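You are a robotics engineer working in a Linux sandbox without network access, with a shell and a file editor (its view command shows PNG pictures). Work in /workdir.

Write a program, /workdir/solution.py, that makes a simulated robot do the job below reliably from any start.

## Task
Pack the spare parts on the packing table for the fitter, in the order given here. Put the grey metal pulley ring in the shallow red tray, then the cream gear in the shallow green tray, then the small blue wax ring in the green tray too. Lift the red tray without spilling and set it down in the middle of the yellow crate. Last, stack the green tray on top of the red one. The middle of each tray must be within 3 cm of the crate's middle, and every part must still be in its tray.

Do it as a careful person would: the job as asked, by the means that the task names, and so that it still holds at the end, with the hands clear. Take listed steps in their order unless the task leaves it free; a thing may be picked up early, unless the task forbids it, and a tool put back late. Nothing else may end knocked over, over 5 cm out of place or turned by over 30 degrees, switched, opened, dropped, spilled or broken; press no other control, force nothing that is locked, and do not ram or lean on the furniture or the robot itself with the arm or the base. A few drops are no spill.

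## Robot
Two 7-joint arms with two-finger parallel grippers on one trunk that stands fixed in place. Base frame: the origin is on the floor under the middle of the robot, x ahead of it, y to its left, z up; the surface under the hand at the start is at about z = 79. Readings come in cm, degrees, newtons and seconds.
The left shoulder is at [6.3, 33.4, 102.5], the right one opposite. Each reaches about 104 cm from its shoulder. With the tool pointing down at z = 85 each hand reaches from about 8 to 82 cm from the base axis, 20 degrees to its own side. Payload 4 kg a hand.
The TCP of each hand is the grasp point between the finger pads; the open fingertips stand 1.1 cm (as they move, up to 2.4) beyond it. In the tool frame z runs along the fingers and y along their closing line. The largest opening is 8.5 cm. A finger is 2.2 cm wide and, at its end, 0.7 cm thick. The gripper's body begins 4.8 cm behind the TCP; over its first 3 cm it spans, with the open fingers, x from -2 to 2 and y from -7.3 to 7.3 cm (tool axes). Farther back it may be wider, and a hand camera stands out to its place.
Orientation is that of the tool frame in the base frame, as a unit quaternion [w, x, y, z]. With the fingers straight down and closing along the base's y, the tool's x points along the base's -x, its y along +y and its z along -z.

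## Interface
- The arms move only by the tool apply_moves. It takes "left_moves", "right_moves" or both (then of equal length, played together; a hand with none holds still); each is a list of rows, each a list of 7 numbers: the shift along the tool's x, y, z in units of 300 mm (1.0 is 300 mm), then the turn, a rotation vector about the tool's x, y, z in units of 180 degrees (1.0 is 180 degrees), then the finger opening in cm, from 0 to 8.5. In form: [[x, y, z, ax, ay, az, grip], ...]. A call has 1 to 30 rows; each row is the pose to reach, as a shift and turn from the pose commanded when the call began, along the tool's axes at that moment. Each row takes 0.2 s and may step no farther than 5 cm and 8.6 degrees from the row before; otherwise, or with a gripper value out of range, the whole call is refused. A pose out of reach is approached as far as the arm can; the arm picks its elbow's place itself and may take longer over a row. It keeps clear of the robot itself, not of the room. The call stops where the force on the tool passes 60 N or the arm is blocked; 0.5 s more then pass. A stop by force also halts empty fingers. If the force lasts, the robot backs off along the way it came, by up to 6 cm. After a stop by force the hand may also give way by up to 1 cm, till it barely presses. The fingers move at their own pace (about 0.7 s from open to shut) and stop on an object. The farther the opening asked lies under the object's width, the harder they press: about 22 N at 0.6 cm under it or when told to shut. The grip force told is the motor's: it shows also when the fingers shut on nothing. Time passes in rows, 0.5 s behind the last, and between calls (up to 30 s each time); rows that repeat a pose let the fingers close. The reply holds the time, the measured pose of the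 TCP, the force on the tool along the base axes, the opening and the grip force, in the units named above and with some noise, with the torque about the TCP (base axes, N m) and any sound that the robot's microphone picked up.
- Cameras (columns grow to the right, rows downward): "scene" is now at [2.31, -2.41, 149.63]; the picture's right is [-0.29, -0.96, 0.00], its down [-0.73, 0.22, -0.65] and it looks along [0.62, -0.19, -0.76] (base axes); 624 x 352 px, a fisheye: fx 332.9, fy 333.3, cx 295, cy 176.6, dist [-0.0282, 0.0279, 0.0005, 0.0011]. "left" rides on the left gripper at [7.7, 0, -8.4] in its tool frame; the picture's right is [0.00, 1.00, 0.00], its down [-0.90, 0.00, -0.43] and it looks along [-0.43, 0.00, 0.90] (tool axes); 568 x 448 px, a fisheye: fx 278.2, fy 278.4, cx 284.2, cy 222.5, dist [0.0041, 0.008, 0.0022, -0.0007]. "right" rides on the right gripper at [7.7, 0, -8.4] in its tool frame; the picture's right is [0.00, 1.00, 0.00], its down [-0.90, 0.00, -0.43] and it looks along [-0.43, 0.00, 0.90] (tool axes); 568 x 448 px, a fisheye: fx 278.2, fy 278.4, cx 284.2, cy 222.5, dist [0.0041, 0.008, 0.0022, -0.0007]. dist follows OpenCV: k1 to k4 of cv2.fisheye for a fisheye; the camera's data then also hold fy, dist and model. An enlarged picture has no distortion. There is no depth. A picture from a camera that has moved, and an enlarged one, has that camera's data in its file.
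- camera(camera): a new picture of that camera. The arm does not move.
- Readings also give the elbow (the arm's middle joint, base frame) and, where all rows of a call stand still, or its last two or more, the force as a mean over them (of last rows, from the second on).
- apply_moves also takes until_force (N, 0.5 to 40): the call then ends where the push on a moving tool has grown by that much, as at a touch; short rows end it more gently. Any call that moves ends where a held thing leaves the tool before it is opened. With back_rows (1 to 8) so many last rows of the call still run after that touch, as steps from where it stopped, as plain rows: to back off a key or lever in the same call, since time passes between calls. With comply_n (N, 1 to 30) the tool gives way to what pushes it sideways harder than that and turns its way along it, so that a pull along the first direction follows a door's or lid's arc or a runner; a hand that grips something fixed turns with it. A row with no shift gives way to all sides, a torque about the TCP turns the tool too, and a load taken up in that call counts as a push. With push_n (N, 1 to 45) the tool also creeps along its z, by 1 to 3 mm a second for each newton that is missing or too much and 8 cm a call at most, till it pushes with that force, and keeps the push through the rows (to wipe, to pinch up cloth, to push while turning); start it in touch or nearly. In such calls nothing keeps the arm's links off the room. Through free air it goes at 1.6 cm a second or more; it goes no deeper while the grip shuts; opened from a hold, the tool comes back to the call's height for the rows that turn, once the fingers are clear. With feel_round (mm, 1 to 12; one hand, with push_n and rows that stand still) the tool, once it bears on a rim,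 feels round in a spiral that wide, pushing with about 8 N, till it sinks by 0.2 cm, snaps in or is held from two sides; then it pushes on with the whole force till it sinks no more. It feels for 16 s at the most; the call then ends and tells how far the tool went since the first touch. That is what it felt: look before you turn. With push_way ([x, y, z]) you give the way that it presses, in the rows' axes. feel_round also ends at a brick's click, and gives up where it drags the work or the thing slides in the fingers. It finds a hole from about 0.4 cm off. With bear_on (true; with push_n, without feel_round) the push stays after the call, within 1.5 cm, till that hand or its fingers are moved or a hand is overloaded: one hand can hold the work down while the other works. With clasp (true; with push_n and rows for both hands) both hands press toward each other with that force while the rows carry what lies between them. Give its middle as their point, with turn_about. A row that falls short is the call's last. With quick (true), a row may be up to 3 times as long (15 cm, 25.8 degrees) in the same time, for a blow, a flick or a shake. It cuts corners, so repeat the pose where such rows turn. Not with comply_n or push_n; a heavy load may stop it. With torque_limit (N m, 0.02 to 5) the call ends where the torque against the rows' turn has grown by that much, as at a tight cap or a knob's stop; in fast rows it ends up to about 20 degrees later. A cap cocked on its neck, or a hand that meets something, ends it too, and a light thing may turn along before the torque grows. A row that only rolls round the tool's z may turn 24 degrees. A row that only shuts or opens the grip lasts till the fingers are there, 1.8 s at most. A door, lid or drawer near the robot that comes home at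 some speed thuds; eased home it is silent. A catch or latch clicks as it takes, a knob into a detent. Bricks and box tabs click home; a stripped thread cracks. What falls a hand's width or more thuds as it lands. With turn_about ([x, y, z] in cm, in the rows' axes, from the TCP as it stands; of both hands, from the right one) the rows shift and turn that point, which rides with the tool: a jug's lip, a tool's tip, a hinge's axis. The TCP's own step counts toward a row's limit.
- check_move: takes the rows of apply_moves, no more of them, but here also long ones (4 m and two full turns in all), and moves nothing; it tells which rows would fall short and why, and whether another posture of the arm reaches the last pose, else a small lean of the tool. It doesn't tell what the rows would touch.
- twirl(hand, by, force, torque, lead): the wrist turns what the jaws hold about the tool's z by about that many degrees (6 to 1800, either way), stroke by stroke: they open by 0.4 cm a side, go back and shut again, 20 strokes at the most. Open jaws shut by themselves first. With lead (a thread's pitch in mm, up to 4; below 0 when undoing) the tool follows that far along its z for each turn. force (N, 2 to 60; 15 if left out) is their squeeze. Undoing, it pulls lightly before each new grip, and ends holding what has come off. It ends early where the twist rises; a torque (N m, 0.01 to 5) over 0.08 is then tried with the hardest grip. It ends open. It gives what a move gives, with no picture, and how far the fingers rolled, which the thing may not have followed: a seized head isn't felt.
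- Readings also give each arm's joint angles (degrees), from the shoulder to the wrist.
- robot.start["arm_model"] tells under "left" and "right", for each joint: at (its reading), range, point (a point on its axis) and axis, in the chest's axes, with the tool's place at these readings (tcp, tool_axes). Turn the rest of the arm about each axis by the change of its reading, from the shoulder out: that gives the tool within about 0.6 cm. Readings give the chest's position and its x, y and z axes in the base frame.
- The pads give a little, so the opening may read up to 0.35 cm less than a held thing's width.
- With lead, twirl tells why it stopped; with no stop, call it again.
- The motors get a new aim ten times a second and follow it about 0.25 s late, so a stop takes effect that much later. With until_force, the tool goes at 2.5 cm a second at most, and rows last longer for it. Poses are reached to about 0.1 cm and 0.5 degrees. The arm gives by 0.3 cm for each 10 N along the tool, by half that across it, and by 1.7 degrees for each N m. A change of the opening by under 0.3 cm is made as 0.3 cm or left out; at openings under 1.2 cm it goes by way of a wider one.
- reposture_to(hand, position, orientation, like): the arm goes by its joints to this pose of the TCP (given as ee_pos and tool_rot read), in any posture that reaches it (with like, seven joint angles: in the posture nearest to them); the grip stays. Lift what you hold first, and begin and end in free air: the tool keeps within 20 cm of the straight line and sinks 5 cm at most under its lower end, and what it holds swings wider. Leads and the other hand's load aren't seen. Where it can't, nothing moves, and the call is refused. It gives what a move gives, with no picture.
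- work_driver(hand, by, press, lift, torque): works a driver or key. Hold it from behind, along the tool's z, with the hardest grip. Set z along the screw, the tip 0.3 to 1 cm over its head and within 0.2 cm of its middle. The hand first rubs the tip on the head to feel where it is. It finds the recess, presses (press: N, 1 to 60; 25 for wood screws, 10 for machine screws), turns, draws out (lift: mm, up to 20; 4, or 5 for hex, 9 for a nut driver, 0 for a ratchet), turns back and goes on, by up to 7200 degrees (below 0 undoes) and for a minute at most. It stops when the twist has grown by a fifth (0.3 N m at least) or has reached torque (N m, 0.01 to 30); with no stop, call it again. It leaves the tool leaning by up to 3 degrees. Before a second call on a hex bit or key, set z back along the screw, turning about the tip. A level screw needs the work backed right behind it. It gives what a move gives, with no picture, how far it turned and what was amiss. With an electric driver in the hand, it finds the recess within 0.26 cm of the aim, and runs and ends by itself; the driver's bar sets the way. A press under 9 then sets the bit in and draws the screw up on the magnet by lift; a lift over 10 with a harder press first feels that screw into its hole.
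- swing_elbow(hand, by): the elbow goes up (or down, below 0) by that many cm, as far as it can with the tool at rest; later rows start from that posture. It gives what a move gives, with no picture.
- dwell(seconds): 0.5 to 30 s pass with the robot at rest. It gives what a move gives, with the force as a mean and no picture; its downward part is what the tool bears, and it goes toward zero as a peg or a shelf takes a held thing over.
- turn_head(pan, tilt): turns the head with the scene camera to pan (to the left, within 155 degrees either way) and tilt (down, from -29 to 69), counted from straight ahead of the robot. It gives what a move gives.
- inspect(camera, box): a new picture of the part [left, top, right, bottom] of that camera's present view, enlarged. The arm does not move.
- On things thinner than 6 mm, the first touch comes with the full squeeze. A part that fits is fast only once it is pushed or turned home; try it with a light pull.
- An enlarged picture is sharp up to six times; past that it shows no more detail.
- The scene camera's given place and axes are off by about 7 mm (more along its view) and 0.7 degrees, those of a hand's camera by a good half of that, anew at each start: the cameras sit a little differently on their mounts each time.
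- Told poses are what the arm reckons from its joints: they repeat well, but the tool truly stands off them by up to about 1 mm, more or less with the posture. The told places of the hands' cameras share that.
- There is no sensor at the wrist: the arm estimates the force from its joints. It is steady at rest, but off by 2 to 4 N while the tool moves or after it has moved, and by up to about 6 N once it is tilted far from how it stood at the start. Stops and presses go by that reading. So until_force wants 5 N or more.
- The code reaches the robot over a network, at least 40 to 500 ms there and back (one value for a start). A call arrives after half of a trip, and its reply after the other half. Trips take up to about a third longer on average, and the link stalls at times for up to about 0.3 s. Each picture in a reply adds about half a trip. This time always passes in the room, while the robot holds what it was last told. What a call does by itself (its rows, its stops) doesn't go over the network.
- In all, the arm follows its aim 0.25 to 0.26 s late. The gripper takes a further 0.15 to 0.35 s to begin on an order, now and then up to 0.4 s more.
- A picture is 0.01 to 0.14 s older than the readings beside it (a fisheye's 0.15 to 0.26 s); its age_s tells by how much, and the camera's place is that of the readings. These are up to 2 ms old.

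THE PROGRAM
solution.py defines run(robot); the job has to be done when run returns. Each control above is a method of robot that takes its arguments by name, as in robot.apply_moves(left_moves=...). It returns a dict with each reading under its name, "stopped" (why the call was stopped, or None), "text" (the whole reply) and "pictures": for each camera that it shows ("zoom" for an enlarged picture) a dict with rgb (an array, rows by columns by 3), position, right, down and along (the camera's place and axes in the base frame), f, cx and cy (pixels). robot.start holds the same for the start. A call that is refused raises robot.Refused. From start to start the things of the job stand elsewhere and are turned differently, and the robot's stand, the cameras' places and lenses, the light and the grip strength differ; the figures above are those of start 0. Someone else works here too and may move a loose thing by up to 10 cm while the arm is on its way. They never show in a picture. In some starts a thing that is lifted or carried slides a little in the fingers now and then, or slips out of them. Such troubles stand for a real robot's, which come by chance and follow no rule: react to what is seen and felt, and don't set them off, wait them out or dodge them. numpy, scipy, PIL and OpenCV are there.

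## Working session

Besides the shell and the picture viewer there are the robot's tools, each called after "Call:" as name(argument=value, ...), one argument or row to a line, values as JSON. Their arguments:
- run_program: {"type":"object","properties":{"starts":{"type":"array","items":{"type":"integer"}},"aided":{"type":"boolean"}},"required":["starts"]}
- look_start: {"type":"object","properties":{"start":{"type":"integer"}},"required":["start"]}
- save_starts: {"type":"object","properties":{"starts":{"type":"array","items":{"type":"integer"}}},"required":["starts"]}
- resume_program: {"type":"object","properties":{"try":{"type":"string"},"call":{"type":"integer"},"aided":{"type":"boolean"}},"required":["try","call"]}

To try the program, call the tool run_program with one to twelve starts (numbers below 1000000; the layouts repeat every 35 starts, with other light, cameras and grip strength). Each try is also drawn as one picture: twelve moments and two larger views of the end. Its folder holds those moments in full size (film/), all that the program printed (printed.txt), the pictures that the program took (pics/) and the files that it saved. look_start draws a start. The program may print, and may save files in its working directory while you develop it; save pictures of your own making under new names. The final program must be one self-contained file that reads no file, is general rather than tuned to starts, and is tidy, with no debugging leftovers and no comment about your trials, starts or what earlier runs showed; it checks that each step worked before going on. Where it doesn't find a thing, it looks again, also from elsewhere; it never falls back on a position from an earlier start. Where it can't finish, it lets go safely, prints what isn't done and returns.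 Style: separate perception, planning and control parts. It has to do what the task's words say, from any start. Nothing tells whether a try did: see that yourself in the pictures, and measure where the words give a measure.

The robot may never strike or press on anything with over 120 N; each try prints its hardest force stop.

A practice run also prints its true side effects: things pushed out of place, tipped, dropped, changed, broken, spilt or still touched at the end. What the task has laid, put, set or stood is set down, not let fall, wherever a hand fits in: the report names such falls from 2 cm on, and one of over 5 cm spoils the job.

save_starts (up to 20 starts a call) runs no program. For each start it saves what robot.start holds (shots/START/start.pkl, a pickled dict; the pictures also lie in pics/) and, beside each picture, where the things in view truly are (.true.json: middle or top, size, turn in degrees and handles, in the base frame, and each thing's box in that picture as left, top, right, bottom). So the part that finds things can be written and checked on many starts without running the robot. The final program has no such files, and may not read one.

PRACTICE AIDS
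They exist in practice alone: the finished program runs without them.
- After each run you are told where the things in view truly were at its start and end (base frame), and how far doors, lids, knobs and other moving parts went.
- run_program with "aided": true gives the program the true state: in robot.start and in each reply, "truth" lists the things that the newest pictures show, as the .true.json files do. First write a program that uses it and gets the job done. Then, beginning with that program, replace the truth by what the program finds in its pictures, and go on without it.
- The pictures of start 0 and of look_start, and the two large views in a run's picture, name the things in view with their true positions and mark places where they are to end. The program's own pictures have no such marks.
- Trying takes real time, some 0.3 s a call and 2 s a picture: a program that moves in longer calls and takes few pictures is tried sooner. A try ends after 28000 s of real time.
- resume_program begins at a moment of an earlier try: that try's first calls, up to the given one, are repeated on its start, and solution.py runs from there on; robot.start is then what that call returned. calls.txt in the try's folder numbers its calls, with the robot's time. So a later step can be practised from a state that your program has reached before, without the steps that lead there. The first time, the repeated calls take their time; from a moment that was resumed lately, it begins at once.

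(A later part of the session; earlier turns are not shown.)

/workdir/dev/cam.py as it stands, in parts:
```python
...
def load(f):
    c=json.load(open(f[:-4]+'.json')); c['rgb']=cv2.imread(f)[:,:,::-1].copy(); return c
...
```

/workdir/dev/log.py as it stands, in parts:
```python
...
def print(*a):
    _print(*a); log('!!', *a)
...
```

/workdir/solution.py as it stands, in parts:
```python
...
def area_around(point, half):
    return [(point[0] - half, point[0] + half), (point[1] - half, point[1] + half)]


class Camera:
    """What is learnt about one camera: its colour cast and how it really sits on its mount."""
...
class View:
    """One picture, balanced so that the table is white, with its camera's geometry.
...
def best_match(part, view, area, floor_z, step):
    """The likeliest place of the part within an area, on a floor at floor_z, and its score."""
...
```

View /workdir/dev/wax334.png

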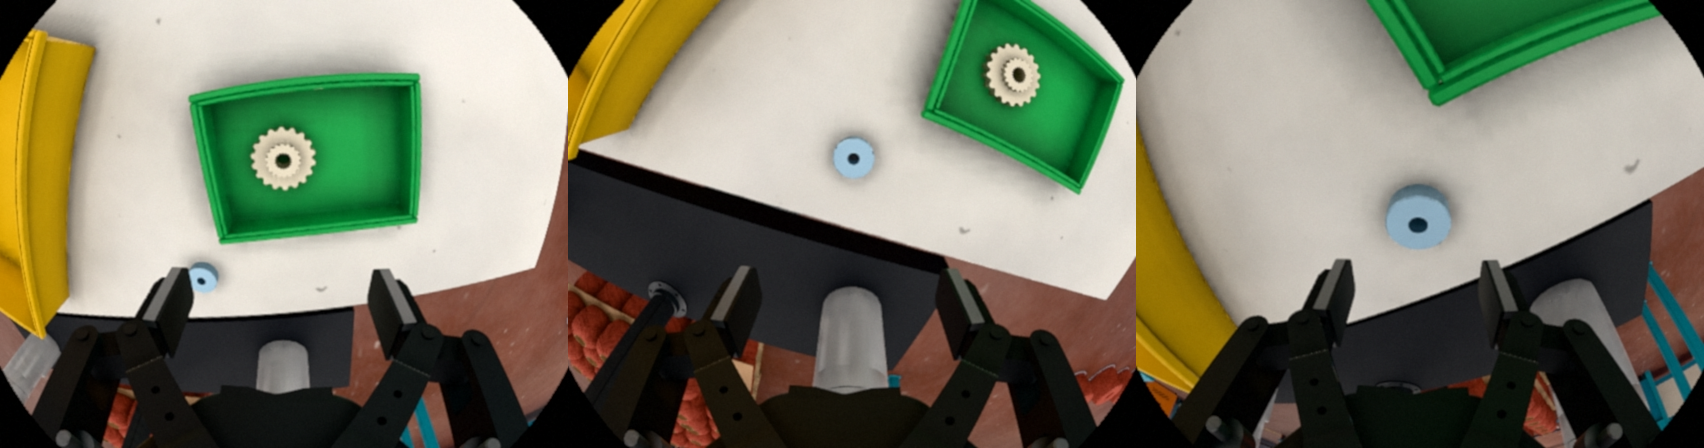

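```bash
cd /workdir && md5sum solution.py dev/clean_v2.py && python3 -B - <<'EOF'
import json,sys
import numpy as np
from PIL import Image
sys.path.insert(0,'dev')
import clean_v2 as S
cam=S.Camera('right')
for n in ('068','070','077','079'):
    pic=json.load(open(f'runs/031_start334/pics/{n}_right.json'))
    pic['rgb']=np.array(Image.open(f'runs/031_start334/pics/{n}_right.png').convert('RGB'))
    v=S.View(cam,pic,np.zeros((0,4)),np.zeros((0,4)))
    p,s=S.best_match(S.WAX,v,S.area_around((30,-25.6),14),S.TABLE_Z,0.2)
    print(n,'wax ring at',p.round(1),'score %.2f'%s)
EOF
```

```text
ce7a9d75f7955b30129cfb85ae3cafed  solution.py
ce7a9d75f7955b30129cfb85ae3cafed  dev/clean_v2.py
068 wax ring at [ 30.  -25.4  79. ] score 0.83
070 wax ring at [ 30.2 -25.4  79. ] score 0.81
077 wax ring at [ 33.2 -19.2  79. ] score 0.83
079 wax ring at [ 33.4 -19.   79. ] score 0.82
```

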